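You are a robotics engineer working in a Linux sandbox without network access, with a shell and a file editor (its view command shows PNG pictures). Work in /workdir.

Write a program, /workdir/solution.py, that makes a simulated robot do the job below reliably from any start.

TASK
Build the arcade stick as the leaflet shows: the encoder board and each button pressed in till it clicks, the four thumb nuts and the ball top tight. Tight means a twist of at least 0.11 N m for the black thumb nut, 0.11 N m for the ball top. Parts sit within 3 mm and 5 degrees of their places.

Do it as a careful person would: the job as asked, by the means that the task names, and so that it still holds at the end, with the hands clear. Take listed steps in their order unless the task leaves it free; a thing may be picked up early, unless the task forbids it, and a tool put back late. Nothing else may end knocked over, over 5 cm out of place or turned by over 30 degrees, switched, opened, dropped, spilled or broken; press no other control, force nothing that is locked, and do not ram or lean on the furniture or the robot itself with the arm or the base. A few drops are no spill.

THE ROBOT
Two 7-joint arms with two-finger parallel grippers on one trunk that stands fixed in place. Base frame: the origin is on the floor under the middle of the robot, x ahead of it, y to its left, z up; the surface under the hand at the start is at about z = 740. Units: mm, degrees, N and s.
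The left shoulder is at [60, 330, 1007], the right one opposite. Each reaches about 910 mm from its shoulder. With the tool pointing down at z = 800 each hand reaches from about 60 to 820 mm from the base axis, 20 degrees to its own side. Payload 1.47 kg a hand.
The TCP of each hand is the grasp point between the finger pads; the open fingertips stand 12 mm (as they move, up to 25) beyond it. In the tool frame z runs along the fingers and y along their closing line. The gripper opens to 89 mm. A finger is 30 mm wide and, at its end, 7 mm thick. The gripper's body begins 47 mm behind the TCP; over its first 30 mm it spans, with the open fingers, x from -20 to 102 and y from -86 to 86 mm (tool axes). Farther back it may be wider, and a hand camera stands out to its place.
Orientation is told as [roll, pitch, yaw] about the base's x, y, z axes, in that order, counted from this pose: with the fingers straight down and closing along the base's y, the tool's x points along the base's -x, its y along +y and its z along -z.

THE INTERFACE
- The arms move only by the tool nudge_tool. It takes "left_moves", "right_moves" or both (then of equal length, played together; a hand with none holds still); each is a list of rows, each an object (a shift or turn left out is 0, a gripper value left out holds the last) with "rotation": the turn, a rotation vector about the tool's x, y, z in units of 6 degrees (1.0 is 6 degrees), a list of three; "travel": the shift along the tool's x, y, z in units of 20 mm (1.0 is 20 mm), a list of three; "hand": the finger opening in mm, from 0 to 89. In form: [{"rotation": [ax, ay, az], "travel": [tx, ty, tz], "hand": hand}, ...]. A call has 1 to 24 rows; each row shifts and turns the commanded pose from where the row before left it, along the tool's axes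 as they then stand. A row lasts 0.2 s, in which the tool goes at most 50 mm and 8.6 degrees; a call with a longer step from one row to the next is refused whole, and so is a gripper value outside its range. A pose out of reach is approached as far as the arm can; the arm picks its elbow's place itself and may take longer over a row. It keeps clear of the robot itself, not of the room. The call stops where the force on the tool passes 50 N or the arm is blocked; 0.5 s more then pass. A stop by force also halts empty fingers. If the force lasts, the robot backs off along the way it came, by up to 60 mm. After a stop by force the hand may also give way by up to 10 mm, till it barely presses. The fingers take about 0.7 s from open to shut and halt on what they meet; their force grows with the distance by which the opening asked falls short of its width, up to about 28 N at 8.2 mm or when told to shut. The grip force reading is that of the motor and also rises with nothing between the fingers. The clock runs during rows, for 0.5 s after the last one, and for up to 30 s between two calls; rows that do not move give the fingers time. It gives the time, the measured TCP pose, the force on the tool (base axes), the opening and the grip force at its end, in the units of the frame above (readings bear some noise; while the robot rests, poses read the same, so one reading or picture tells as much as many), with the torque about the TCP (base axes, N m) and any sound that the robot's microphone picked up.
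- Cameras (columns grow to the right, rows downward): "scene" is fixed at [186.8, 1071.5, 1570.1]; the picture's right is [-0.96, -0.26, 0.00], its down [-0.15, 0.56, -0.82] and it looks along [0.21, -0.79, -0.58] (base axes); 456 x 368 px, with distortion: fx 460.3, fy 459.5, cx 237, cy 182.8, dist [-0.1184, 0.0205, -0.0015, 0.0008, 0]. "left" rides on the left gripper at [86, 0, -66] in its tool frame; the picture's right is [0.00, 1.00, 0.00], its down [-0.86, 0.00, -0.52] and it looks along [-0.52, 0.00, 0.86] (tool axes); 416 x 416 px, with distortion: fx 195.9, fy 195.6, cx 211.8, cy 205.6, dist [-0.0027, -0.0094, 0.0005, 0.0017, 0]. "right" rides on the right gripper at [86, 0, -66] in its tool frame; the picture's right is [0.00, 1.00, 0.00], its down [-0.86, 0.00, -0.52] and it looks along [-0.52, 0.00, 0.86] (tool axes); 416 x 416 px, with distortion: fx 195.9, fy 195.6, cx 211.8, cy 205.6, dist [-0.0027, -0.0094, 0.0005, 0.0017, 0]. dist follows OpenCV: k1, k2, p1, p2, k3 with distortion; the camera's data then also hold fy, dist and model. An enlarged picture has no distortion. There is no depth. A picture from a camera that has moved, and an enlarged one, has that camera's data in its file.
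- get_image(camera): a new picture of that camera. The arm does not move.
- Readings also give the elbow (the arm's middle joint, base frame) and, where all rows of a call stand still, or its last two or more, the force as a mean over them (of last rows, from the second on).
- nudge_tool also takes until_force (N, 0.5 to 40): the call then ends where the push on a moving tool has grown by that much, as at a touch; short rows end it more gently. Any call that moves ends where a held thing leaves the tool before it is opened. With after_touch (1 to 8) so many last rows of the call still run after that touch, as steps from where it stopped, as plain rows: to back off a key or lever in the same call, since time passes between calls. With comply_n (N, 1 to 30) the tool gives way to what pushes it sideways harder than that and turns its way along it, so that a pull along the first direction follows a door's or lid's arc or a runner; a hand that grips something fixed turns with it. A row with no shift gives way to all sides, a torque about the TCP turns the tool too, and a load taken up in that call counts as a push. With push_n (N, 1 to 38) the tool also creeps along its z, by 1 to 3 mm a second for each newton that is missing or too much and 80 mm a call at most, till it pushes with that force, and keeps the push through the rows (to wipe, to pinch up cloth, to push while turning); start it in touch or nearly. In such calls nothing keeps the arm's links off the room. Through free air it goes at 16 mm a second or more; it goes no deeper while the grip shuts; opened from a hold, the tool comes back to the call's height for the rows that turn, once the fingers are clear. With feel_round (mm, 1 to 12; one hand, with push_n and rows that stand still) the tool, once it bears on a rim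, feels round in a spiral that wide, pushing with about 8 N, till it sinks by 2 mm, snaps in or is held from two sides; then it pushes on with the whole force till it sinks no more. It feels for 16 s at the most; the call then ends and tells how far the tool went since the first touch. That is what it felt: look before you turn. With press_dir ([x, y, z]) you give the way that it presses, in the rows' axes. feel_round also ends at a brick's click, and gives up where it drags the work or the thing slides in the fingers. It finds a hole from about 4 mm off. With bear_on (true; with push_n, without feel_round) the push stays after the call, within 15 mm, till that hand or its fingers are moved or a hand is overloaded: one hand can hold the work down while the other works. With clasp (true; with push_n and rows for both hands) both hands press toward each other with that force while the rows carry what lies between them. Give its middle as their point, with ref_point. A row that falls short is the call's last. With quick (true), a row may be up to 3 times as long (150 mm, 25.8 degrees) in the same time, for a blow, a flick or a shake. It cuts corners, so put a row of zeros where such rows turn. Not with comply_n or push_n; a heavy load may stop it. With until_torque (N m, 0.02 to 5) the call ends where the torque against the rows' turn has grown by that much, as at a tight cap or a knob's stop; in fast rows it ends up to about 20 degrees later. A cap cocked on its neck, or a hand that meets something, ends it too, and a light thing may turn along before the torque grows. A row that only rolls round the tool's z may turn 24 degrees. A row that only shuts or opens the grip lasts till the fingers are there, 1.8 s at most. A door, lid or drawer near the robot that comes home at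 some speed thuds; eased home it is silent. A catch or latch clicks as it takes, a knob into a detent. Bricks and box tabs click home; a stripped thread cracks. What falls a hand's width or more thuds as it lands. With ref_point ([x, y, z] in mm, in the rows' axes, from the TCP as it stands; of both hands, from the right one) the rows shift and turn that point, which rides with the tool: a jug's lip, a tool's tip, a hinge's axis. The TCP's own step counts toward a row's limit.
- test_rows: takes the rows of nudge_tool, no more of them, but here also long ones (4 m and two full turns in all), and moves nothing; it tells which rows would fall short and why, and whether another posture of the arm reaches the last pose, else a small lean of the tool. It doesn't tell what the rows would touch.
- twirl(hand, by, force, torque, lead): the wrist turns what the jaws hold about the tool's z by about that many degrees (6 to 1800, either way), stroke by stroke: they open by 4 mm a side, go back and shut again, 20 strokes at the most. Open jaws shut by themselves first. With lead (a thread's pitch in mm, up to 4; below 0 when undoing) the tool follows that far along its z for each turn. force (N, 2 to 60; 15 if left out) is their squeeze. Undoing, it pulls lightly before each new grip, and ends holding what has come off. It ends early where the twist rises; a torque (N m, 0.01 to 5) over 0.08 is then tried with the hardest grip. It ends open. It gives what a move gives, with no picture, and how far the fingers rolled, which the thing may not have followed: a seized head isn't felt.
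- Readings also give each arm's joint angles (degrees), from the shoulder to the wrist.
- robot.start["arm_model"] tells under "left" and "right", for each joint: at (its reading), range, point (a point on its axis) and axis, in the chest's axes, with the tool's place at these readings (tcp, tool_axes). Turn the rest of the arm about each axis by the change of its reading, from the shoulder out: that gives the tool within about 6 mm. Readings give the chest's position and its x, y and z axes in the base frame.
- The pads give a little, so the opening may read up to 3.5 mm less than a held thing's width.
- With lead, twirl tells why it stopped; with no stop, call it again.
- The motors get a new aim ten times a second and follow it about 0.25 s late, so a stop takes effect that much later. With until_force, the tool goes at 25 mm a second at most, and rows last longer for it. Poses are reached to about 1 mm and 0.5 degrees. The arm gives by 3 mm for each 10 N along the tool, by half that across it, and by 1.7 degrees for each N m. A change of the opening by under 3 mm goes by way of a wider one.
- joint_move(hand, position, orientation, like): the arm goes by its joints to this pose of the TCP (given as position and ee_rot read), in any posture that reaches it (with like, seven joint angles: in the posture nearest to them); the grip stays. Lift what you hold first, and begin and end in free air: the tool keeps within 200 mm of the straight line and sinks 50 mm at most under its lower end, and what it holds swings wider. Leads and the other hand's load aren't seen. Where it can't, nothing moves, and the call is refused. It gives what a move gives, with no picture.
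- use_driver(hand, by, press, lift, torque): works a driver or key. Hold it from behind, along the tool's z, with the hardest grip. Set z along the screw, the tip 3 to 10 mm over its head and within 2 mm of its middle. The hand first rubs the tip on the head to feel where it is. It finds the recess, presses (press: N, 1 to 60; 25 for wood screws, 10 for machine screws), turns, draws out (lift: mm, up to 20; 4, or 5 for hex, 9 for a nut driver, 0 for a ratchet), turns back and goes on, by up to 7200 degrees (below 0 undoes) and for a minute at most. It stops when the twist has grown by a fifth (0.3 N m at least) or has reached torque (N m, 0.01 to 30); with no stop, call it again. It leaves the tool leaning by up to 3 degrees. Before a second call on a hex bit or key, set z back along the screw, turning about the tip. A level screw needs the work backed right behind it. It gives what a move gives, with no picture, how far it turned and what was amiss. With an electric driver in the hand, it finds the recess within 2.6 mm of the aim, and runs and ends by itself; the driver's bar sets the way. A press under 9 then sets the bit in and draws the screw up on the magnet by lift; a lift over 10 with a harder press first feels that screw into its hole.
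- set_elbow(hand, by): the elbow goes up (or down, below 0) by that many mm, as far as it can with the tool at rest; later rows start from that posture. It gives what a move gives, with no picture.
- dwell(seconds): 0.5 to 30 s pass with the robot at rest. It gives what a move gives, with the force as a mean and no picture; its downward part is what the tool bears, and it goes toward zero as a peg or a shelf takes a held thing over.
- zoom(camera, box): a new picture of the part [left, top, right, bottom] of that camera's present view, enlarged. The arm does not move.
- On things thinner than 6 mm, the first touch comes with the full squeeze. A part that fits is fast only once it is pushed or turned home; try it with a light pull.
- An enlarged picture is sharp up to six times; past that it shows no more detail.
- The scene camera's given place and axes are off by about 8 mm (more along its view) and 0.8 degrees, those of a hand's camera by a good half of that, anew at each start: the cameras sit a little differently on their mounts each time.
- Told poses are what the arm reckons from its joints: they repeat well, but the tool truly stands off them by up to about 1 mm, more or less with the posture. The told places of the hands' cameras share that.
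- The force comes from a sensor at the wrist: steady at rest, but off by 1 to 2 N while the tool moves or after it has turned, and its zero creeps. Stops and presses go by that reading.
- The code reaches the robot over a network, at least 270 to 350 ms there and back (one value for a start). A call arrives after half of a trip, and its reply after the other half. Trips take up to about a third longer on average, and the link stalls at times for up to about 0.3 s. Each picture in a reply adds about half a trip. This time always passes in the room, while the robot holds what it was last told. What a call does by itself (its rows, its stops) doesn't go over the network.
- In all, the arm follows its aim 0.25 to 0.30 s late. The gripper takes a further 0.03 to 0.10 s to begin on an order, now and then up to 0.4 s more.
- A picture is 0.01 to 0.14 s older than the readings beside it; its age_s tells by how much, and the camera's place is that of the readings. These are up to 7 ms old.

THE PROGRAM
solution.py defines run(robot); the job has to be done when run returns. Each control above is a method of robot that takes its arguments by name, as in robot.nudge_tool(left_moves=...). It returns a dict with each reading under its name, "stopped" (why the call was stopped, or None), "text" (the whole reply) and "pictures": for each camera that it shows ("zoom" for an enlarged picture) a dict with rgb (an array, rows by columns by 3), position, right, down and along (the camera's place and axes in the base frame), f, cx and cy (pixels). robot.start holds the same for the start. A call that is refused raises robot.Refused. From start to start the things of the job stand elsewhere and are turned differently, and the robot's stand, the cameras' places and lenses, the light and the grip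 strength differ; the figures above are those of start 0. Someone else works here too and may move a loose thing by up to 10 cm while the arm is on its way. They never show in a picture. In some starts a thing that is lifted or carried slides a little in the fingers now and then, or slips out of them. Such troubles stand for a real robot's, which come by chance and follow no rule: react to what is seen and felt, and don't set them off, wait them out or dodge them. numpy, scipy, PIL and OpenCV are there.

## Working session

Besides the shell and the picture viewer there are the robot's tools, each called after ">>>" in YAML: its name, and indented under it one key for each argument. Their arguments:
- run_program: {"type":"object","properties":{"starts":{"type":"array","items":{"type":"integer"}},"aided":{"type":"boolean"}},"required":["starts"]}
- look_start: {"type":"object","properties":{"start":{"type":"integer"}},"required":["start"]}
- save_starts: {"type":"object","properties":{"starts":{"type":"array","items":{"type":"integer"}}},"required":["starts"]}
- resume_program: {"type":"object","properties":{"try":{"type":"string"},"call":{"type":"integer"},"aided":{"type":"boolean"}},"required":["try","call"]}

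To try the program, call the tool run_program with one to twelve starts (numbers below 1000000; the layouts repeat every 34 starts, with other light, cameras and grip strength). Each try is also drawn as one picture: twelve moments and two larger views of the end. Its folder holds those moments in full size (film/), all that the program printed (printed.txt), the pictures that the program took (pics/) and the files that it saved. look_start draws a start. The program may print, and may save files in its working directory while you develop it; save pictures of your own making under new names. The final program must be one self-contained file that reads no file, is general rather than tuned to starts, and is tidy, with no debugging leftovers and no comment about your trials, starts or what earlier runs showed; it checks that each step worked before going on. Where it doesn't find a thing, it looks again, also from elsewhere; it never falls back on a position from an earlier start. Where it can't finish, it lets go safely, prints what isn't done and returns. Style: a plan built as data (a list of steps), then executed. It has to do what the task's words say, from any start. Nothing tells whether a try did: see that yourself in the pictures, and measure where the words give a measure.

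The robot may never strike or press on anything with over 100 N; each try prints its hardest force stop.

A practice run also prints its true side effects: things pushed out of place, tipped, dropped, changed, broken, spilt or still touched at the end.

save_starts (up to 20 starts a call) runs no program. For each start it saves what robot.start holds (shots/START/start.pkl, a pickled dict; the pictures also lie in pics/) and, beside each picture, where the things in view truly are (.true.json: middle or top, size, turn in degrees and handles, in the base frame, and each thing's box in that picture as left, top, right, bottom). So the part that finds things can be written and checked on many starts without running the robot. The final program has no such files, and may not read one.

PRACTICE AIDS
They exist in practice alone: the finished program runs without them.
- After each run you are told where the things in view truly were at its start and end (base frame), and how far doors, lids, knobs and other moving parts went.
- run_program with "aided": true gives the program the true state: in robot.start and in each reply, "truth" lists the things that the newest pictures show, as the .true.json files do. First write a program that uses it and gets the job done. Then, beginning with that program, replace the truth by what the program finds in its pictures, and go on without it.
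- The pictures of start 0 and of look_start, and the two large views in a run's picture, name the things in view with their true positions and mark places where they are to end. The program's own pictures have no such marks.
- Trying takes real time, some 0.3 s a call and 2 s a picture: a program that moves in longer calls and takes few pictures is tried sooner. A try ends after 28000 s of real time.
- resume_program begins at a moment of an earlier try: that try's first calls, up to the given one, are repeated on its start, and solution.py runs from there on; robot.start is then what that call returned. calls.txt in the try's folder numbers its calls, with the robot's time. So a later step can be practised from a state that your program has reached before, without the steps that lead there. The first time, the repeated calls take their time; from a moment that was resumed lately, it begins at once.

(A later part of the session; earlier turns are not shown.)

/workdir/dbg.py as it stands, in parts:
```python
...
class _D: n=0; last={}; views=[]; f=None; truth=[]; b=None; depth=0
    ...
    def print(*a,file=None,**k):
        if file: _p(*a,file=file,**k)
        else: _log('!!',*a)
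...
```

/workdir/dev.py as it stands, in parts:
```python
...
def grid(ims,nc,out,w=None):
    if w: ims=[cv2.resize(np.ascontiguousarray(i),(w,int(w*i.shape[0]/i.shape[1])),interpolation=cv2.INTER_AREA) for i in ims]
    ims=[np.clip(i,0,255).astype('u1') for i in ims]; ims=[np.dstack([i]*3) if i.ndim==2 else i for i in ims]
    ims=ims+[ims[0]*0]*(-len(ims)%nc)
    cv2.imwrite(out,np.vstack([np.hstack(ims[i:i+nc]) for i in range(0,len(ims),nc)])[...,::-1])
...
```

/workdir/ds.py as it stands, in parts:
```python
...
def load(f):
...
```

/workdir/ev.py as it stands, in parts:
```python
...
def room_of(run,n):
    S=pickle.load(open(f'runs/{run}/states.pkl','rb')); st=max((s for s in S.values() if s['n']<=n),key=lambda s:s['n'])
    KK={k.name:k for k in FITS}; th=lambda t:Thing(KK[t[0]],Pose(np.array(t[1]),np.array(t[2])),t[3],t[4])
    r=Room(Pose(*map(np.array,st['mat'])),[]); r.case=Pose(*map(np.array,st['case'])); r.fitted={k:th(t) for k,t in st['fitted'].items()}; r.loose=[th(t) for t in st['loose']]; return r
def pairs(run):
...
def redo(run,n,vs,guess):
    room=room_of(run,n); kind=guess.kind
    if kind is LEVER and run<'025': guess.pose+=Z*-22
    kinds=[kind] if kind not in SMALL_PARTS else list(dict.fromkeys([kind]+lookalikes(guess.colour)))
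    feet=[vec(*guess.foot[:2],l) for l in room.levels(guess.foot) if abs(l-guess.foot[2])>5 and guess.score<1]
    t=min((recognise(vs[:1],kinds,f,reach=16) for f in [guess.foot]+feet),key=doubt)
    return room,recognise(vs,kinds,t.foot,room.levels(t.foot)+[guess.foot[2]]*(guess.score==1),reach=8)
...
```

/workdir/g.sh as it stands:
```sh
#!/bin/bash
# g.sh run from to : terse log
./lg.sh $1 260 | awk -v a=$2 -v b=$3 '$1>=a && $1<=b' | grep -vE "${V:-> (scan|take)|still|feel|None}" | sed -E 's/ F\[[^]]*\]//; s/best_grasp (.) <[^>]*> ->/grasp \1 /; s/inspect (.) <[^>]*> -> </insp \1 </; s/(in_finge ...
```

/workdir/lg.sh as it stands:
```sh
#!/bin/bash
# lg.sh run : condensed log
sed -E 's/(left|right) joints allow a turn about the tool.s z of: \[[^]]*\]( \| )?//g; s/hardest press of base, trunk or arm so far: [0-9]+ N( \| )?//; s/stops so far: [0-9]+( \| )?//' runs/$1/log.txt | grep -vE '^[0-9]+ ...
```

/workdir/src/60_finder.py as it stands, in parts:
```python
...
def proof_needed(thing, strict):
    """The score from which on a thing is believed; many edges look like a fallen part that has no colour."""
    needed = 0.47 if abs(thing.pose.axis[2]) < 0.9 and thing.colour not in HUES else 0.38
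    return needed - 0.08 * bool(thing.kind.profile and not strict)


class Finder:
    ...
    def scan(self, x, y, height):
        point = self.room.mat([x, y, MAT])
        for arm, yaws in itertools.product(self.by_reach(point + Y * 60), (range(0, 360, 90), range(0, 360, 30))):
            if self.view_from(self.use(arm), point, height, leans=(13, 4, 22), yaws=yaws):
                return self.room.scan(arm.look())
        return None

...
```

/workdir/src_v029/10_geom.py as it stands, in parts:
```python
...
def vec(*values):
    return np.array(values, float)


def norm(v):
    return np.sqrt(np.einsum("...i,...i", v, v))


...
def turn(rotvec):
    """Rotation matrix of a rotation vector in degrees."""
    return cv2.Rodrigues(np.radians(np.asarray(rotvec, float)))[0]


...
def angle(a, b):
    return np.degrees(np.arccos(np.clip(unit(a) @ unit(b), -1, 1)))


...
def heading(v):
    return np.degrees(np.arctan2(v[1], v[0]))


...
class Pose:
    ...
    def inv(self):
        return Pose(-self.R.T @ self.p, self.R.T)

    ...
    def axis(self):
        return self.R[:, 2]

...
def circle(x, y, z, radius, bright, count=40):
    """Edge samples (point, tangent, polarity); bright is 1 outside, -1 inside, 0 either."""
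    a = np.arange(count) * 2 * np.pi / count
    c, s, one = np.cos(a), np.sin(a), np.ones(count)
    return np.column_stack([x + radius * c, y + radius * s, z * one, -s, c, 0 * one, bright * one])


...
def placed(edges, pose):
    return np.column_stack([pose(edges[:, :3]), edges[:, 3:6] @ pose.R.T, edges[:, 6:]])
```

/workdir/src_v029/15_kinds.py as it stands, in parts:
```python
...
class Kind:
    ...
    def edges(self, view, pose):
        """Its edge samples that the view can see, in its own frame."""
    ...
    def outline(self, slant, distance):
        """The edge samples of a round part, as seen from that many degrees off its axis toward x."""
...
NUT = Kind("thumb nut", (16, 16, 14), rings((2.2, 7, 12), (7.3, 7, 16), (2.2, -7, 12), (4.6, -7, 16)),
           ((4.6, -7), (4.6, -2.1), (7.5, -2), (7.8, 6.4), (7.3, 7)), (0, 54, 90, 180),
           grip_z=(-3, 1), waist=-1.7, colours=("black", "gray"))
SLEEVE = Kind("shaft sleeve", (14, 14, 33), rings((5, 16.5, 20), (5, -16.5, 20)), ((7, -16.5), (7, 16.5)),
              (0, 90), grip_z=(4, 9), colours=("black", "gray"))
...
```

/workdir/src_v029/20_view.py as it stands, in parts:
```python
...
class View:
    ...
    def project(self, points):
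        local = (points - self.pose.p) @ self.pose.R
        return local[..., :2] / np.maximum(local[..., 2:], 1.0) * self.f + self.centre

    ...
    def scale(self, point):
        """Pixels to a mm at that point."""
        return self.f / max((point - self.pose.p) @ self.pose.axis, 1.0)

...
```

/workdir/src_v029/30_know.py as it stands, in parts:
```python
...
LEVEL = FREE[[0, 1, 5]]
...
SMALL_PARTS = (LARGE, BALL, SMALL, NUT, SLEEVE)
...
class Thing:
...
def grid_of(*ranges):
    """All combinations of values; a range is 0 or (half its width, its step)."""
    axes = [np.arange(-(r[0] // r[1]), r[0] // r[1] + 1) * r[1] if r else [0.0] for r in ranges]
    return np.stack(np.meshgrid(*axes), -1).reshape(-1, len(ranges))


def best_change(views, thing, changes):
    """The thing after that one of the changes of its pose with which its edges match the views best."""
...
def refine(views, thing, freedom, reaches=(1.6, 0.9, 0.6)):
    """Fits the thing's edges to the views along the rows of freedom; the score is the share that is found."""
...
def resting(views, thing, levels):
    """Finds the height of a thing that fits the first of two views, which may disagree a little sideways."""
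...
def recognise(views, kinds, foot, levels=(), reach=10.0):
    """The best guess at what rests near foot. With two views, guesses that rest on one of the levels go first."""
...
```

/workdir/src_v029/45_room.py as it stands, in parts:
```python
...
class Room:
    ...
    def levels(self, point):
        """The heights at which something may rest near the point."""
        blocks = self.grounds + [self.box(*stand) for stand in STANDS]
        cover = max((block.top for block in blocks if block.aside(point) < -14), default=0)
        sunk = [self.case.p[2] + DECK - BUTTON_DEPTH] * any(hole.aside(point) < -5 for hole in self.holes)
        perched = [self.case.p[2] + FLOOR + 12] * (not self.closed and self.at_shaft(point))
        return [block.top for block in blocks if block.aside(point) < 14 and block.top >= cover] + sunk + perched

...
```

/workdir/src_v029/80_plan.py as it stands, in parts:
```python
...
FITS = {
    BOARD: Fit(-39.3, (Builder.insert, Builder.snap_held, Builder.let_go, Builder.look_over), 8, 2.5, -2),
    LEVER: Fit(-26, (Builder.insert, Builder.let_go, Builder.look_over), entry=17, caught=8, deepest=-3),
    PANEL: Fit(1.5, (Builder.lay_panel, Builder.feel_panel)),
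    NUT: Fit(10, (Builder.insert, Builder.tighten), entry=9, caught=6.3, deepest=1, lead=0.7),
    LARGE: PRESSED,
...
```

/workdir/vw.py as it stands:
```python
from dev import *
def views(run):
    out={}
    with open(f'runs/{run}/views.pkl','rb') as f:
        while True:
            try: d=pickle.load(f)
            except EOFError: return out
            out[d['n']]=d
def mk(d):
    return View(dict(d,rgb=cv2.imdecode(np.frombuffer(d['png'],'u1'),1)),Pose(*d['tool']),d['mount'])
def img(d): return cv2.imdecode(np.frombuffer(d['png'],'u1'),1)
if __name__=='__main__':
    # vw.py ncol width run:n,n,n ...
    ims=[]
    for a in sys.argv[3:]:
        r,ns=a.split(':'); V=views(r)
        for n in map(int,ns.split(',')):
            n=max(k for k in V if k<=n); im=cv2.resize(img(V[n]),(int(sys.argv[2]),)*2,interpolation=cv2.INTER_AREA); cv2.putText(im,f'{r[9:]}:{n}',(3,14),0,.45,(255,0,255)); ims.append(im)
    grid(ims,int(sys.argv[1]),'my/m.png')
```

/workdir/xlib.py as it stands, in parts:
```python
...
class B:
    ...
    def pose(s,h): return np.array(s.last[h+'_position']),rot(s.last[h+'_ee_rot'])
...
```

```bash
cd /workdir; for s in 60 94 55; do n=$(grep "===== nuts" runs/030_start$s/log.txt | cut -d' ' -f1); echo "# $s"; V='> (take)|move_case|recover|feel|carry' W=170 ./g.sh 030_start$s $n 999 | head -24; done
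```

```text
# 60
135 318s ===== nuts cpu 20
135 318s > scan -120 -55 350
138 323s > scan 115 -335 350
142 335s > scan -120 -335 350
148 360s insp R <black thumb [203.2 313.8 747.2] t90 0.77> TRUE[nut [0.2 -0.2 -0.8] t92] 
148 360s grasp R G([213.8 316.8 766.4]y-164.1t0 c17.7 gap1.9 o27) 
148 360s grasp L None 
148 360s REFUSED jm [214. 317. 883.] [-0. -0. -164.]
150 363s REFUSED jm [214. 317. 883.] [-0. -0. -164.]
152 366s REFUSED jm [214. 317. 883.] [-0. -0. -164.]
154 368s REFUSED jm [214. 317. 883.] [-0. -0. -164.]
157 372s REFUSED jm [214. 317. 883.] [-0. -0. -164.]
159 374s REFUSED jm [214. 317. 883.] [-0. -0. -164.]
160 374s !! NUT the right arm finds no clear way
167 387s insp R <black thumb [203.7 313.4 747.2] t90 0.78> TRUE[nut [0.7 -0.6 -0.8] t92] 
167 387s grasp R G([197.5 311.6 769.7]y-163.7t12 c21.4 gap2.5 o27) 
167 387s grasp L None 
171 396s still (v171) [0.4 -0.5 0. ] 0.71
174 402s take R <black thumb [203.7 313.4 747.2] t90 1.00> 16 -> None o=15.6
175 403s > set_down R
186 428s insp R <black thumb [506.5 -85.9 758.2] t90 0.76> TRUE[nut [-0.5 -0.9 -0.8] t90] 
186 428s grasp R G([522.7 -76.7 780.2]y-150.4t0 c15.1 gap-1.4 o20) 
186 428s grasp L G([493.3 -93.4 777.4]y29.6t0 c4.8 gap1.9 o27) 
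191 441s still (v191) [-0.5 0.2 0. ] 0.83
# 94
131 318s ===== nuts cpu 22
131 318s > scan -120 -55 350
134 323s > scan 115 -335 350
138 333s > scan -120 -335 350
145 358s inspect L <gray thumb [630.6 243.4 747.9] t90 0.51> -> None 
145 358s !! NUT end None
147 364s !! the arcade stick is built
147 364s end cpu 37

# 55
150 308s ===== nuts cpu 18
150 308s > scan -120 -55 350
153 313s > scan 115 -335 350
157 323s > scan -120 -335 350
163 346s insp R <black thumb [223. 304. 747.1] t180 0.35> TRUE[nut [1. -0. -0.9] t90] 
163 346s !! NUT end None
168 358s inspect L <gray thumb [623.5 262.2 747.9] t90 0.52> -> None 
168 358s !! NUT end None
170 364s !! the arcade stick is built
170 364s end cpu 34
```

```bash
cd /workdir; cat src/30_know.py | sed -n '1,253p'
```

```text
# ---------------------------------------------------------------- recognising parts

FREE = np.eye(6)
LEVEL = FREE[[0, 1, 5]]
HUES = {"red": 0, "yellow": 50, "green": 130, "blue": 222}
SURE = 1.0          # the score of a part that has been seen closely
SMALL_PARTS = (LARGE, BALL, SMALL, NUT, SLEEVE)


@dataclass(eq=False)
class Thing:
    kind: Kind
    pose: Pose
    colour: str = ""
    score: float = 0.0

    @property
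    def hull(self):
        return self.pose(self.kind.hull)

    @property
    def foot(self):
        return vec(*self.pose.p[:2], self.hull[:, 2].min())

    @property
    def blocks(self):
        top = Pose(vec(*self.pose.p[:2], self.hull[:, 2].max()), turn(Z * self.pose.yaw))
        if self.kind.profile or self.lies:
            return [Block(top, radius=norm((self.hull - top.p)[:, :2]).max())]
        return [Block(top, vec(*self.kind.size[:2]) / 2)] + [Block(top + Z * 44, radius=5)] * (self.kind is LEVER)

    @property
    def lies(self):
        return abs(self.pose.axis[2]) < 0.5

    def matches(self, kind, colour):
        return self.kind is kind and colour in ("", self.colour)

    def overlaps(self, other):
        return any(a.blocks[0].aside(b.pose.p) < min(b.kind.size[0] / 3, 5) for a, b in ((self, other), (other, self)))


def doubt(thing):
    return -thing.score


def grid_of(*ranges):
    """All combinations of values; a range is 0 or (half its width, its step)."""
    axes = [np.arange(-(r[0] // r[1]), r[0] // r[1] + 1) * r[1] if r else [0.0] for r in ranges]
    return np.stack(np.meshgrid(*axes), -1).reshape(-1, len(ranges))


def best_change(views, thing, changes):
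    """The thing after that one of the changes of its pose with which its edges match the views best."""
    turns = Rotation.from_rotvec(changes[:, 3:], degrees=True).as_matrix() if changes[:, 3:].any() else None
    scores = 0
    for view in views:
        edges = placed(thing.kind.edges(view, thing.pose), thing.pose)
        uv, normal = view.trace(edges)
        if turns is None:
            uv = uv + (view.project(thing.pose.p + changes[:, :3]) - view.project(thing.pose.p))[:, None]
        else:
            uv = view.project((edges[:, :3] - thing.pose.p) @ turns.transpose(0, 2, 1) + thing.pose.p + changes[:, None, :3])
        scores = scores + sample(view.grain, uv).reshape(len(uv), -1) @ doubled(normal).ravel() / len(edges)
    return replace(thing, pose=thing.pose.varied(changes[scores.argmax()]), score=scores.max() / len(views))


def refine(views, thing, freedom, reaches=(1.6, 0.9, 0.6)):
    """Fits the thing's edges to the views along the rows of freedom; the score is the share that is found."""
    pose = thing.pose
    for reach in reaches:
        parts = []
        for view in views:
            edges, scale = placed(thing.kind.edges(view, pose), pose), view.scale(pose.p)
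            found, normal, seen = match_edges(view, edges, max(1.5, reach * scale))
            trust = seen * np.clip(4 * (sample(view.grain, found) * doubled(normal)).sum(1) - 0.5, 0, 1)
            points, normal = edges[:, :3], normal / max(1.0, 0.4 * scale)
            moves = freedom[:, None, :3] + np.cross(np.radians(freedom[:, None, 3:]), points - pose.p)
            uv = view.project(points)
            parts.append((((view.project(points + moves) - uv) * normal).sum(2).T, ((found - uv) * normal).sum(1), trust))
        slopes, misses, trust = map(np.concatenate, zip(*parts))
        x = np.zeros(len(freedom))
        for slack in (3 * reach, 2 * reach, reach, reach):
            weighted = slopes.T * trust / (1 + ((misses - slopes @ x) / slack) ** 2)
            x = np.linalg.solve(weighted @ slopes + 0.02 * np.eye(len(x)), weighted @ misses)
        shares = [np.mean(trust * np.exp(-(misses - slopes @ x) ** 2)) for slopes, misses, trust in parts]
        pose = pose.varied(x @ freedom)
    return replace(thing, pose=pose, score=(np.mean(shares) + np.min(shares)) / 2)


def depth_ways(views, thing):
    """Shifts along the first view's sight line and across both sight lines, and the two ways to lean."""
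    first, second = (unit(thing.pose.p - view.pose.p) for view in views)
    return vec([*first, 0, 0, 0], [*unit(np.cross(first, second)), 0, 0, 0], *FREE[3:5])


def leaning(views, thing):
    """Finds the height and the lean of a thing that roughly fits the first of two views."""
    thing = best_change(views, thing, grid_of((30, 2), 0, (24, 4), (24, 4)) @ depth_ways(views, thing))
    thing = best_change(views, thing, grid_of((3, 1), (3, 1), (3, 1), 0, 0, (3, 1.5)))
    return refine(views, thing, FREE, (2.5, 1.6, 0.9, 0.6))


def resting(views, thing, levels):
    """Finds the height of a thing that fits the first of two views, which may disagree a little sideways."""
    first, second, ways = views[0], copy.copy(views[1]), depth_ways(views, thing)
    moved = best_change([second], thing, grid_of((26, 0.7), (2, 0.25), 0, 0) @ ways)
    slack = ways[1, :3] * ((moved.pose.p - thing.pose.p) @ ways[1, :3])
    second.pose += -slack
    thing = refine([first, second], replace(moved, pose=moved.pose + -slack), FREE[[0, 1, 2, 5]])
    rise = min((level - thing.foot[2] for level in levels), key=abs, default=99)
    if abs(rise) > 2.2:
        return replace(thing, score=0.7 * thing.score)
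    return replace(thing, pose=Pose(first.on_level(first.project(thing.pose.p), thing.pose.p[2] + rise), thing.pose.R))


def recognise(views, kinds, foot, levels=(), reach=10.0):
    """The best guess at what rests near foot. With two views, guesses that rest on one of the levels go first."""
    first, guesses = views[0], []
    step = np.clip(3 / first.scale(foot), 0.8, 1.4)
    shifts = grid_of((reach, step), (reach, step), 0, 0, 0, 0)
    for kind in kinds:
        rough = sorted((best_change([first], Thing(kind, rest + foot), shifts) for rest in kind.rests), key=doubt)
        best_of_tilt = {round(thing.pose.axis[2], 1): thing for thing in reversed(rough)}
        guesses += [refine([first], thing, FREE if kind.leans and len(views) == 1 else LEVEL, (2, 1))
                    for thing in dict.fromkeys([*rough[:3], *best_of_tilt.values()])]
    if len(views) == 2:
        things = [resting(views, thing, levels) for thing in guesses if not thing.kind.leans]
        if all(thing.score < 0.45 for thing in things):
            tilted = [leaning(views, thing) for thing in sorted(guesses, key=doubt)[:6] if thing.kind is not BALL]
            things += [replace(thing, score=thing.score * (0.75 if thing.kind.profile else 1)) for thing in tilted]
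        guesses = [replace(thing, score=thing.score * (thing.foot[2] > min(levels, default=0) - 9)) for thing in things]
    return coloured(first, min(guesses, key=doubt))


def coloured(view, thing):
    """The thing with its colour named; it loses its score if its kind cannot look so."""
    kind = thing.kind
    if kind is BOARD:
        return replace(thing, score=thing.score * (1 if shows_chip(view, thing.pose) else 0.7))
    colour = colour_at(view, thing.pose.p, 0.42 * min(kind.size[:2]))
    return replace(thing, colour=colour, score=thing.score * (colour in (kind.colours or [colour])))


def shows_chip(view, board):
    """Whether the board's middle is dark and its ends are blue, if only palely where they shine."""
    spots = (view.project(board(circle(0, y, -1.5, 4, 0, 8)[:, :3])) for y in (0, -24, 24))
    chip, *ends = (np.median(sample(view.rgb, spot), axis=0) for spot in spots)
    return all(blue > max(1.12 * red, 1.7 * chip[2]) for red, _, blue in ends)


def colour_at(view, point, radius):
    """Names the colour round a point by its richest pixels, or its tone by what lies about it."""
    uv, scale = view.project(point), view.scale(point)
    disc = np.vstack([circle(0, 0, 0, radius * share, 0, 16)[:, :2] for share in (0.4, 0.6, 0.8, 1)])
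    pixels = sample(view.rgb, uv + disc * scale)
    richness = np.ptp(pixels, axis=1) / (pixels.max(1) + 25)
    if np.percentile(richness, 75) > 0.38:
        hue = cv2.cvtColor(pixels[richness >= np.median(richness)].mean(0)[None, None], cv2.COLOR_RGB2HSV)[0, 0, 0]
        return min(HUES, key=lambda name: abs(wrap(hue - HUES[name])))
    around = np.percentile(sample(view.gray, uv + circle(0, 0, 0, radius + 14, 0)[:, :2] * scale), 70)
    return ("black", "gray", "white")[np.searchsorted([0.7, 1.05], np.median(pixels) / around)]


def blobs(view, z):
    """Places at height z where something small differs from its ground."""
    grid = ground_of(view, z, 2.0)
    uv = view.project(grid)
    top = np.uint8(np.minimum(sample(view.tones, uv), 255))
    places = []
    for window, spread in ((31, 4.5), (17, 2.0)):
        odd = np.minimum(norm(np.float32(top) - cv2.medianBlur(top, window)) / 30, 1)
        odd = cv2.GaussianBlur(odd, (0, 0), spread) * view.inside(uv, 6)
        for place in grid[(odd >= cv2.dilate(odd, np.ones((9, 9)))) & (odd > 0.22 + 0.012 * (31 - window))]:
            if all(norm(place - other) > 9 for other in places):
                places.append(place)
    return places


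def lookalikes(colour):
    return [kind for kind in SMALL_PARTS if colour in kind.colours]


def stands_out(view, thing):
    """How far the thing differs from its ground on all sides, and that ground is plain: 0 to 1."""
    middle, ways = view.project(thing.pose.p), circle(0, 0, 0, 1, 0, 24)[:, :2]
    rim = view.project(thing.hull) - middle
    rim = rim[(rim @ ways.T).argmax(0)]
    inner, outer = sample(view.tones, middle + 0.75 * rim), sample(view.tones, middle + rim + 6 * ways * view.scale(thing.pose.p))
    plain = (norm(outer[:, None] - outer) < 30).mean(1).max()
    return np.minimum(norm(inner - outer) / 14, 1).mean() ** 2 * (1 + plain) / 2


def small_thing(view, foot):
    """A guess at what a blob of the view is, by its colour and its edges."""
    thing = recognise([view], lookalikes(colour_at(view, foot + Z * 8, 7)), foot, reach=9)
    if thing.kind in (NUT, SLEEVE):
        thing.score *= stands_out(view, thing)
    return thing


def large_things(view, kind, feet):
    """Guesses at a large part in any of its poses, at the blobs that may belong to it."""
    places = []
    for foot in feet:
        likely = kind.profile or np.sum(norm(feet - foot) < 42) > 2
        new = all(norm(foot - place) > 16 for place in places)
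        if likely and new and colour_at(view, foot + Z * 8, 7) in SINGLE_COLOURS.get(kind, ()):
            places.append(foot)
    return [recognise([view], [kind], place, reach=20) for place in places]


def single_thing(view, kind, level):
    """The best match in the view for a part that there is only one of, with its foot at that height."""
    middle = Pose(vec(*view.pose.p[:2], level + kind.size[2] / 2))
    edges, pitch = kind.edges(view, middle), 4.0 if kind is PANEL else 2.0
    pose, _ = search_level(view, edges, middle.p[2] + np.median(edges[:, 2]), range(0, kind.symmetry or 1, 5), pitch)
    thing = Thing(kind, Pose(vec(*pose.p[:2], middle.p[2]), pose.R))
    return coloured(view, refine([view], thing, LEVEL, (2 * pitch, 2, 1)))


def in_fingers(view, thing):
    """A held thing as its hand's camera sees it; its distance from the camera is taken on trust."""
    ray, closing = unit(thing.pose.p - view.pose.p), view.tool.R[:, 1]
    ways = vec([*np.cross(closing, ray), 0, 0, 0], [*closing, 0, 0, 0], [*ray, 0, 0, 0], [0, 0, 0, *closing])
    ways[3] *= thing.kind is not BALL
    unmoved = refine([view], thing, ways)
    moved = best_change([view], thing, grid_of((12, 0.3), 0, (6, 3), 0) @ ways)
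    moved = refine([view], best_change([view], moved, grid_of((3, 0.3), 0, (4, 2), (24, 3)) @ ways), ways)
    seen = moved if moved.score > unmoved.score + 0.05 else unmoved
    return replace(seen, pose=seen.pose + ray * ((thing.pose.p - seen.pose.p) @ ray))


def dark_spot(view, ball):
    """The direction from the ball's middle to the spot that looks most like its hole, and how dark that is."""
    ball = refine([view], ball, view.pose.R.T[:2] @ FREE[:3], (2.5, 1.6, 0.9))
    radius, spots = ball.kind.size[0] / 2, grid_of((68, 1.5), (68, 1.5), 0)
    turns = swing(Z, view.pose.p - ball.pose.p) @ Rotation.from_rotvec(spots[norm(spots) < 68], degrees=True).as_matrix()

    def ring(span):
        ways = unit(circle(0, 0, radius, span, 0, 12)[:, :3])
        return sample(view.rgb, view.project(ball.pose.p + radius * ways @ turns.transpose(0, 2, 1))).T
    red, green, _ = ring(4.6)
    darkness = 1 - (ring(1.9)[0].mean(0) + 8) / (np.percentile(np.clip(2 * (red - green), 0, red), 20, axis=0) + 8)
    return turns[darkness.argmax(), :, 2], darkness.max()


def with_hole(views, ball):
    """The ball with its axis through the hole that one of the views shows; None if they show none."""
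    way, darkness = max((dark_spot(view, ball) for view in views), key=lambda spot: spot[1])
    return replace(ball, pose=Pose(ball.pose.p, swing(-Z, way))) if darkness > 0.22 else None
```

```bash
cd /workdir; cat > t.py <<'E'
from ev import *
ims=[]
V=views('030_start55'); ks=[k for k in sorted(V) if 158<=k<=163]; print(ks)
for k in ks: ims.append(cv2.resize(img(V[k]),(450,450),interpolation=cv2.INTER_AREA))
for run,p in (('030_start55',(222,304,748)),('030_start94',(203,314,748)),('030_start60',(203,314,748))):
    V=views(run); L=open(f'runs/{run}/log.txt').read(); n=int(re.search(r'(\d+) \d+s > scan -120 235',L)[1]); k=min(k for k in V if k>n)
    v=mk(V[k]); u=v.project(vec(*p)).astype(int); im=img(V[k]); print(run,k,im.shape,u)
    ims.append(cv2.resize(im[max(u[1]-50,0):u[1]+50,max(u[0]-50,0):u[0]+50],(450,450),interpolation=cv2.INTER_CUBIC))
    r=room_of(run,k); r.scan(v)
    print([(t.kind.name,t.colour,t.pose.p.round(),round(angle(t.pose.axis,Z)),round(t.score,2)) for t in r.loose if norm(t.pose.p-p)<40])
grid(ims,3,'my/m.png')
E
python3 t.py
```

```text
[159, 161, 163]
030_start55 42 (416, 416, 3) [310 211]
[('thumb nut', 'black', array([222., 305., 748.]), 90, np.float64(0.59)), ('shaft sleeve', 'black', array([194., 289., 747.]), 90, np.float64(0.53))]
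030_start94 42 (416, 416, 3) [109 282]
[('thumb nut', 'black', array([203., 314., 747.]), 0, np.float64(0.64)), ('small button', 'gray', array([229., 313., 764.]), 82, np.float64(0.41)), ('shaft sleeve', 'gray', array([194., 351., 747.]), 90, np.float64(0.4))]
030_start60 42 (416, 416, 3) [107 282]
[('thumb nut', 'black', array([203., 315., 747.]), 90, np.float64(0.59)), ('small button', 'gray', array([229., 321., 763.]), 82, np.float64(0.35))]
```

View /workdir/my/m.png

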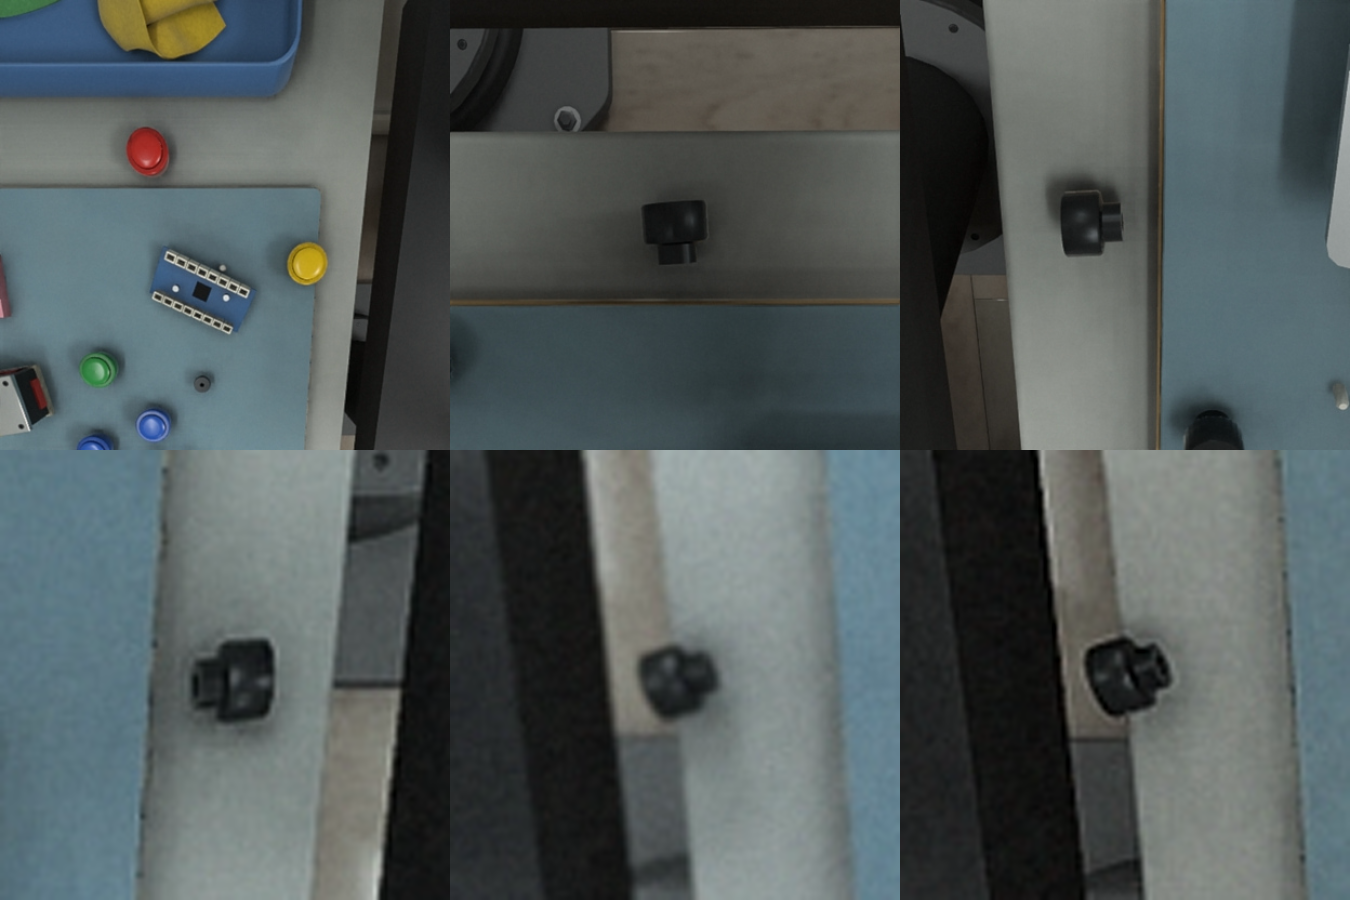

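```bash
cd /workdir; grep -n "def draw" -A12 dev.py; sed -n '/def trace/,/^def ground_of/p' src/20_view.py; grep -n "def match_edges" -A18 src/2*.py | cut -d- -f3-; cat > t.py <<'E'
from ev import *
run='030_start55'; V=views(run); vs=[mk(V[161]),mk(V[163])]; r=room_of(run,163); foot=vec(222,304,739.8)
ims=[]
shifts=grid_of((8,.8),(8,.8),0,0,0,0)
rough=sorted((best_change(vs[:1],Thing(NUT,rest+foot),shifts) for rest in NUT.rests),key=doubt)
bt={round(t.pose.axis[2],1):t for t in reversed(rough)}
for t in dict.fromkeys([*rough[:3],*bt.values()]):
    a=refine(vs[:1],t,LEVEL,(2,1)); b=resting(vs,a,r.levels(foot))
    print(round(angle(t.pose.axis,Z)),round(heading(t.pose.axis)),f'{t.score:.2f} {a.score:.2f} {b.score:.2f}',b.pose.p.round(1),round(heading(b.pose.axis)),[round(angle(b.pose.inv(v.pose.p),Z)) for v in vs])
a=refine(vs[:1],bt[0.0],LEVEL,(2,1))
for k,v in zip((161,163),vs):
    im=cv2.resize(img(V[k]),None,fx=5,fy=5,interpolation=cv2.INTER_CUBIC); im=np.uint8(np.clip(im*1.8,0,255))
    for q in v.project(placed(NUT.edges(v,a.pose),a.pose)[:,:3]): cv2.circle(im,tuple(int(x) for x in (q+.5)*5),2,(255,0,255),-1)
    c=(v.project(a.pose.p)*5).astype(int); ims.append(im[c[1]-225:c[1]+225,c[0]-225:c[0]+225]); print(refine([v],a,LEVEL).score)
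grid(ims,2,'my/m.png')
E
python3 t.py
```

```text
11:def draw(view,pts,k=2,col=(255,0,255),im=None):
12-    if im is None: im=cv2.resize(np.clip(view.rgb,0,255).astype('u1'),None,fx=k,fy=k,interpolation=cv2.INTER_CUBIC)
13-    for u,v in view.project(np.asarray(pts)[:,:3]):
14-        if abs(u)<2e3 and abs(v)<2e3: cv2.circle(im,(int(((u+.5)*k-.5)*16),int(((v+.5)*k-.5)*16)),14,col,-1,cv2.LINE_AA,4)
15-    return im
16-np.set_printoptions(precision=2,suppress=True,linewidth=170)
    def trace(self, edges):
        """Where edge samples lie in the picture, and their normals there."""
        uv = self.project(edges[:, :3])
        along = unit(self.project(edges[:, :3] + 0.1 * edges[:, 3:6]) - uv)
        return uv, np.column_stack([-along[:, 1], along[:, 0]])

    @cached_property
    def tones(self):
        """The picture with its shadows brightened."""
        return 16 * np.sqrt(self.rgb + 4)

    @cached_property
    def grain(self):
        return edge_grain(self.tones)


def doubled(normal):
    """A direction with its angle doubled, so that it equals its opposite."""
    return np.stack([normal[..., 0] ** 2 - normal[..., 1] ** 2, 2 * normal[..., 0] * normal[..., 1]], -1)


def edge_grain(image):
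    """The doubled direction of the edges at each pixel, nearly of length 1 where they stand out of the noise."""
    slope = np.stack(np.gradient(image, axis=(1, 0)), -1)
    strength = cv2.GaussianBlur((slope ** 2).sum((2, 3)), (0, 0), 0.8)
    return cv2.GaussianBlur(doubled(slope).sum(2), (0, 0), 0.8) / (strength + 6 * np.median(strength) + 20)[..., None]


def match_edges(view, edges, reach, image=None, least=2.0):
    """Seeks each edge sample within reach pixels: its place, its normal, and if it is seen.

    In a given gray image the edges' polarity counts; else any change of colour does.
    """
    uv, normal = view.trace(edges)
    steps = np.arange(-round(reach * 2) - 2, round(reach * 2) + 3) / 2
    profile = sample(view.tones if image is None else image, uv[:, None] + normal[:, None] * steps[:, None])
    slope = profile[:, 2:] - profile[:, :-2]
    slope = norm(slope) if image is None else slope * edges[:, 6:7]
    before, here, after, steps = slope[:, :-2], slope[:, 1:-1], slope[:, 2:], steps[2:-2]
    merit = np.where((here >= before) & (here > after), here, 0) * (1 - 0.5 * (steps / (reach + 0.5)) ** 2)
    rows, best = np.arange(len(uv)), merit.argmax(1)
    a, b, c = before[rows, best], here[rows, best], after[rows, best]
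    offset = steps[best] + np.clip(0.25 * (c - a) / np.maximum(2 * b - a - c, 1e-6), -0.5, 0.5)
    return uv + normal * offset[:, None], normal, (merit[rows, best] > least) & view.inside(uv)
src/20_view.py:77:def match_edges(view, edges, reach, image=None, least=2.0):
    """Seeks each edge sample within reach pixels: its place, its normal, and if it is seen.

    In a given gray image the edges' polarity counts; else any change of colour does.
    """
    uv, normal = view.trace(edges)
    steps = np.arange(-round(reach * 2) - 2, round(reach * 2) + 3) / 2
    profile = sample(view.tones if image is None else image, uv[:, None] + normal[:, None] * steps[:, None])
    slope = profile[:, 2:] - profile[:, :-2]
    slope = norm(slope) if image is None else slope * edges[:, 6:7]
    before, here, after, steps = slope[:, :-2], slope[:, 1:-1], slope[:, 2:], steps[2:-2]
    merit = np.where((here >= before) & (here > after), here, 0) * (1 - 0.5 * (steps / (reach + 0.5)) ** 2)
    rows, best = np.arange(len(uv)), merit.argmax(1)
    a, b, c = before[rows, best], here[rows, best], after[rows, best]
    offset = steps[best] + np.clip(0.25 * (c - a) / np.maximum(2 * b - a - c, 1e-6), -0.5, 0.5)
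    return uv + normal * offset[:, None], normal, (merit[rows, best] > least) & view.inside(uv)
90 180 0.38 0.70 0.64 [223.  304.2 747.9] -176 [91, 95]
0 0 0.34 0.27 0.33 [222.9 304.1 747.1] 0 [1, 33]
54 180 0.31 0.34 0.24 [222.5 304.1 744.6] -176 [55, 65]
180 0 0.28 0.31 0.36 [222.9 304.  747.1] 32 [179, 147]
0.6981864505843652
0.6480288963134596
```

View /workdir/my/m.png

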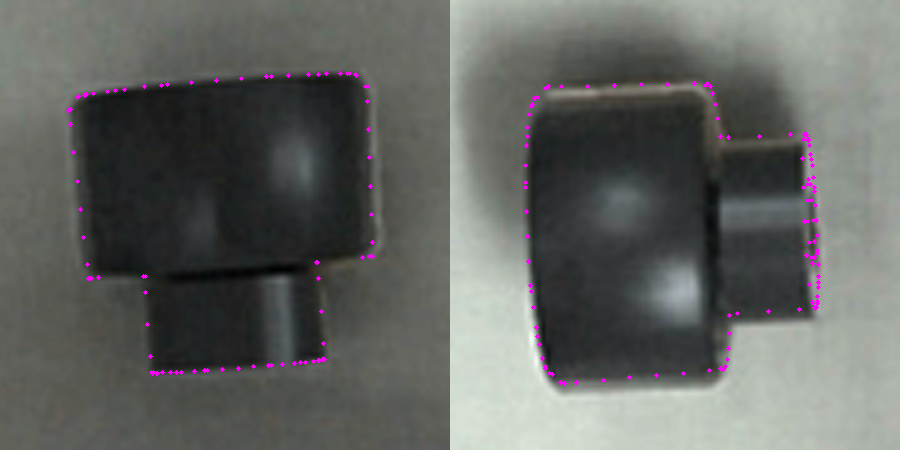

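```bash
cd /workdir; export OMP_NUM_THREADS=1 OPENBLAS_NUM_THREADS=1; cat > t.py <<'E'
from ev import *
run='030_start55'; V=views(run); vs=[mk(V[161]),mk(V[163])]; r=room_of(run,163)
rng=np.random.default_rng(0)
for z in (739.8,750.8):
  out=[]
  for k in range(12):
    foot=vec(222,304,z)+[*rng.uniform(-3,3,2),0]
    a=recognise(vs[:1],[NUT,SLEEVE],foot,reach=16); b=recognise(vs,[NUT,SLEEVE],a.foot,r.levels(a.foot),reach=8)
    out.append(f'{a.kind.name[0]}{angle(a.pose.axis,Z):.0f}:{a.score:.2f}>{b.kind.name[0]}{angle(b.pose.axis,Z):.0f}:{b.score:.2f}')
  print(z,*out)
E
python3 t.py
```

```text
739.8 t90:0.70>t90:0.64 t90:0.70>t90:0.63 t90:0.70>t90:0.64 t90:0.47>s90:0.37 t90:0.70>t90:0.63 t90:0.70>t90:0.63 t90:0.70>t90:0.63 t90:0.47>s90:0.37 t90:0.50>s90:0.37 t90:0.70>t90:0.64 t90:0.70>t90:0.64 t90:0.71>t90:0.63
750.8 t90:0.48>t90:0.32 t90:0.33>t180:0.37 t90:0.35>t90:0.64 t90:0.39>t90:0.65 t90:0.47>t87:0.30 t90:0.47>t87:0.30 t90:0.48>t87:0.30 t90:0.36>t90:0.63 t90:0.34>t90:0.63 t90:0.34>t90:0.63 t90:0.47>t87:0.30 t90:0.47>t90:0.32
```

```bash
cd /workdir; export OMP_NUM_THREADS=1 OPENBLAS_NUM_THREADS=1; cat > t.py <<'E'
from ev import *
import glob,os,collections
cases=[];cnt=collections.Counter()
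for run in sorted(os.path.basename(r) for r in glob.glob('runs/02[4-8]_*')+glob.glob('runs/030_*')):
    try: P=list(pairs(run))
    except Exception as e: print(run,e); continue
    V=views(run); ks=sorted(V)
    for n,vs,g,old,T in P:
        if g.kind not in SMALL_PARTS: continue
        tr=[x for x in T or [] if norm(g.pose.p-x['centre'])<14 and x['name'].split()[-1] in('nut','button','sleeve')]
        if len(tr)!=1: continue
        x=tr[0]; key=(x['name'].split()[-2],int(round(x['tilt']/45)*45))
        if key[1]==0 and cnt[key]>=12 and (hash((run,n))%12 or cnt[key]>=20): continue
        if cnt[key]>=28: continue
        cnt[key]+=1; k2=[k for k in ks if k<=n][-2:]
        cases.append((run,n,[V[k] for k in k2],(g.kind.name,g.pose.p,g.pose.R,g.colour,g.score),x))
pickle.dump(cases,open('my/cases.pkl','wb')); print(len(cases),sorted(cnt.items()))
E
time python3 t.py
cat > rc.py <<'E'
# rc.py variant : re-recognises stored close inspections with jitter
from ev import *
import collections
cases=pickle.load(open('my/cases.pkl','rb')); KK={k.name:k for k in FITS}; rng=np.random.default_rng(1)
ok=collections.Counter();al=collections.Counter();bad=collections.defaultdict(list);t0=time.process_time(); part=int(sys.argv[1])
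for run,n,ds,g,x in cases[part::2]:
    vs=[mk(d) for d in ds]; key=x['name'].split()[-2][:5]+str(int(round(x['tilt']/45)*45))
    for j in range(3 if x['tilt']>20 else 1):
        guess=Thing(KK[g[0]],Pose(g[1]+[*rng.uniform(-2,2,2),0],g[2]),g[3],min(g[4],.9) if x['centre'][2]<790 else g[4])
        room,t=redo(run,n,vs,guess); tilt=angle(t.pose.axis,Z)
        dt=abs(tilt-x['tilt']); dt=min(dt,abs(180-tilt-x['tilt'])) if t.kind is SLEEVE else dt
        good=t.kind.name in x['name'] and norm(t.pose.p-x['centre'])<3.5 and dt<12 and t.score>proof_needed(t,True)
        al[key]+=1; ok[key]+=good
        if not good: bad[f"{run[1:3]}_{run[9:]}:{n} {key}(t{x['tilt']})"].append(f"{t.kind.name[:2]}{tilt:.0f}:{t.score:.2f}d{norm(t.pose.p-x['centre']):.0f}")
print(' '.join(f'{k}:{ok[k]}/{al[k]}' for k in sorted(al)),'sum',sum(ok.values()),sum(al.values()),f'cpu {(time.process_time()-t0)/sum(al.values()):.2f}')
if len(sys.argv)>2:
  for k,v in bad.items(): print(k,*v)
E
python3 rc.py 0 v > my/o0 & python3 rc.py 1 v > my/o1; wait; cat my/o0 my/o1
```

```text
146 [(('large', 0), 20), (('large', 90), 25), (('large', 135), 2), (('large', 180), 6), (('shaft', 0), 13), (('shaft', 90), 9), (('shaft', 180), 3), (('thumb', 0), 20), (('thumb', 45), 14), (('thumb', 90), 18), (('thumb', 180), 16)]
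large0:10/10 large135:3/3 large180:9/9 large90:39/39 shaft0:5/5 shaft180:6/6 shaft90:12/12 thumb0:12/12 thumb180:24/24 thumb45:15/15 thumb90:27/30 sum 162 165 cpu 0.64
25_12:318 thumb90(t90) th0:0.79d22 th0:0.78d22 th0:0.79d22
large0:10/10 large135:3/3 large180:9/9 large90:36/36 shaft0:8/8 shaft180:3/3 shaft90:15/15 thumb0:8/8 thumb180:24/24 thumb45:27/27 thumb90:24/24 sum 167 167 cpu 0.63
real	0m23.957s
user	0m20.935s
sys	0m2.788s
```

```bash
cd /workdir; export OMP_NUM_THREADS=1 OPENBLAS_NUM_THREADS=1; cat > t.py <<'E'
from ev import *
run='030_start55'; V=views(run); vs=[mk(V[161]),mk(V[163])]; r=room_of(run,163)
rng=np.random.default_rng(0); print(vs[0].scale(vec(222,304,748)))
for z in (739.8,739.8,739.8,739.8,739.8,750.8,750.8,750.8):
    foot=vec(222,304,z)+[*rng.uniform(-3,3,2),0]
    shifts=grid_of((8,.8),(8,.8),0,0,0,0)
    rough=sorted((best_change(vs[:1],Thing(NUT,rest+foot),shifts) for rest in NUT.rests),key=doubt)
    print(z,*[f"t{angle(t.pose.axis,Z):.0f}h{heading(t.pose.axis):.0f} {t.score:.2f}>{refine(vs[:1],t,LEVEL,(2,1)).score:.2f}/{refine(vs[:1],t,LEVEL,(2,1.5,1)).score:.2f} |" for t in rough[:5]])
E
python3 t.py
```

```text
3.8164841568943504
739.8 t90h180 0.40>0.70/0.70 | t90h-90 0.37>0.27/0.30 | t90h-75 0.36>0.27/0.25 | t180h0 0.35>0.31/0.30 | t0h0 0.34>0.29/0.28 |
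739.8 t90h180 0.45>0.69/0.70 | t90h-75 0.39>0.27/0.26 | t90h-90 0.38>0.29/0.28 | t90h0 0.37>0.44/0.43 | t0h0 0.33>0.29/0.29 |
739.8 t90h180 0.44>0.70/0.70 | t90h0 0.37>0.44/0.43 | t0h0 0.34>0.28/0.28 | t54h180 0.33>0.33/0.33 | t180h0 0.32>0.32/0.31 |
739.8 t90h180 0.35>0.70/0.69 | t0h0 0.33>0.27/0.28 | t180h0 0.31>0.31/0.30 | t90h0 0.31>0.44/0.43 | t90h-75 0.30>0.24/0.25 |
739.8 t90h180 0.43>0.70/0.70 | t90h0 0.36>0.43/0.42 | t0h0 0.35>0.27/0.29 | t54h180 0.33>0.34/0.33 | t180h0 0.30>0.31/0.30 |
750.8 t90h180 0.38>0.27/0.27 | t90h-90 0.31>0.36/0.33 | t180h0 0.31>0.33/0.33 | t90h0 0.29>0.32/0.32 | t90h90 0.28>0.30/0.30 |
750.8 t90h180 0.38>0.27/0.28 | t90h-90 0.31>0.32/0.32 | t90h-75 0.30>0.24/0.21 | t90h90 0.30>0.31/0.32 | t90h0 0.30>0.26/0.27 |
750.8 t90h180 0.37>0.27/0.27 | t90h-90 0.31>0.35/0.32 | t90h90 0.30>0.31/0.31 | t90h-75 0.30>0.23/0.22 | t90h0 0.30>0.26/0.27 |
```

```bash
cd /workdir; export OMP_NUM_THREADS=1 OPENBLAS_NUM_THREADS=1; cat > t.py <<'E'
from ev import *
run='030_start55'; V=views(run); vs=[mk(V[161]),mk(V[163])]; r=room_of(run,163)
print([(s,len(NUT.outline(s,1.2**29))) for s in range(84,97)])
base=Pose(vec(223,304.2,747.6),turn(Z*180)@turn(Y*90))
for dz in (0,11):
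  for dx in (-.6,-.3,0,.3,.6):
    out=[]
    for dy in (-.4,0,.4):
        t=refine(vs[:1],Thing(NUT,base+vec(dx,dy,dz)),LEVEL,(2,1)); out.append(f"{t.score:.2f} h{heading(t.pose.axis):.0f} d{(t.pose.p-base.p)[:2].round(1)} s{angle(t.pose.inv(vs[0].pose.p),Z):.1f}")
    print(dz,dx,' | '.join(out))
E
python3 t.py
```

```text
[(84, 115), (85, 115), (86, 115), (87, 115), (88, 92), (89, 92), (90, 90), (91, 92), (92, 94), (93, 113), (94, 113), (95, 113), (96, 115)]
0 -0.6 0.70 h-176 d[-0.  0.] s90.5 | 0.70 h-176 d[0. 0.] s90.5 | 0.70 h-176 d[-0.  0.] s90.5
0 -0.3 0.70 h-176 d[-0.  0.] s90.5 | 0.70 h-176 d[0. 0.] s90.5 | 0.70 h-176 d[-0.  0.] s90.5
0 0 0.71 h-176 d[-0.  0.] s90.5 | 0.69 h-176 d[0. 0.] s90.5 | 0.70 h-176 d[-0.  0.] s90.5
0 0.3 0.71 h-176 d[-0.  0.] s90.5 | 0.70 h-176 d[0. 0.] s90.5 | 0.70 h-176 d[-0.  0.] s90.5
0 0.6 0.70 h-176 d[-0.  0.] s90.5 | 0.69 h-176 d[0. 0.] s90.5 | 0.69 h-176 d[-0.  0.] s90.5
11 -0.6 0.27 h-176 d[0.2 0.2] s90.5 | 0.28 h-177 d[0.2 0.3] s90.5 | 0.29 h-177 d[0.1 0.3] s90.5
11 -0.3 0.27 h-177 d[0.2 0.3] s90.5 | 0.28 h-177 d[0.2 0.3] s90.5 | 0.29 h-177 d[0.1 0.3] s90.5
11 0 0.27 h-176 d[0.2 0.3] s90.5 | 0.29 h-177 d[0.2 0.3] s90.5 | 0.29 h-177 d[0.2 0.3] s90.5
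11 0.3 0.28 h-176 d[0.2 0.3] s90.5 | 0.29 h-177 d[0.2 0.3] s90.5 | 0.29 h-177 d[0.2 0.3] s90.5
11 0.6 0.27 h-176 d[0.2 0.3] s90.5 | 0.29 h-177 d[0.2 0.3] s90.5 | 0.29 h-177 d[0.2 0.3] s90.5
```

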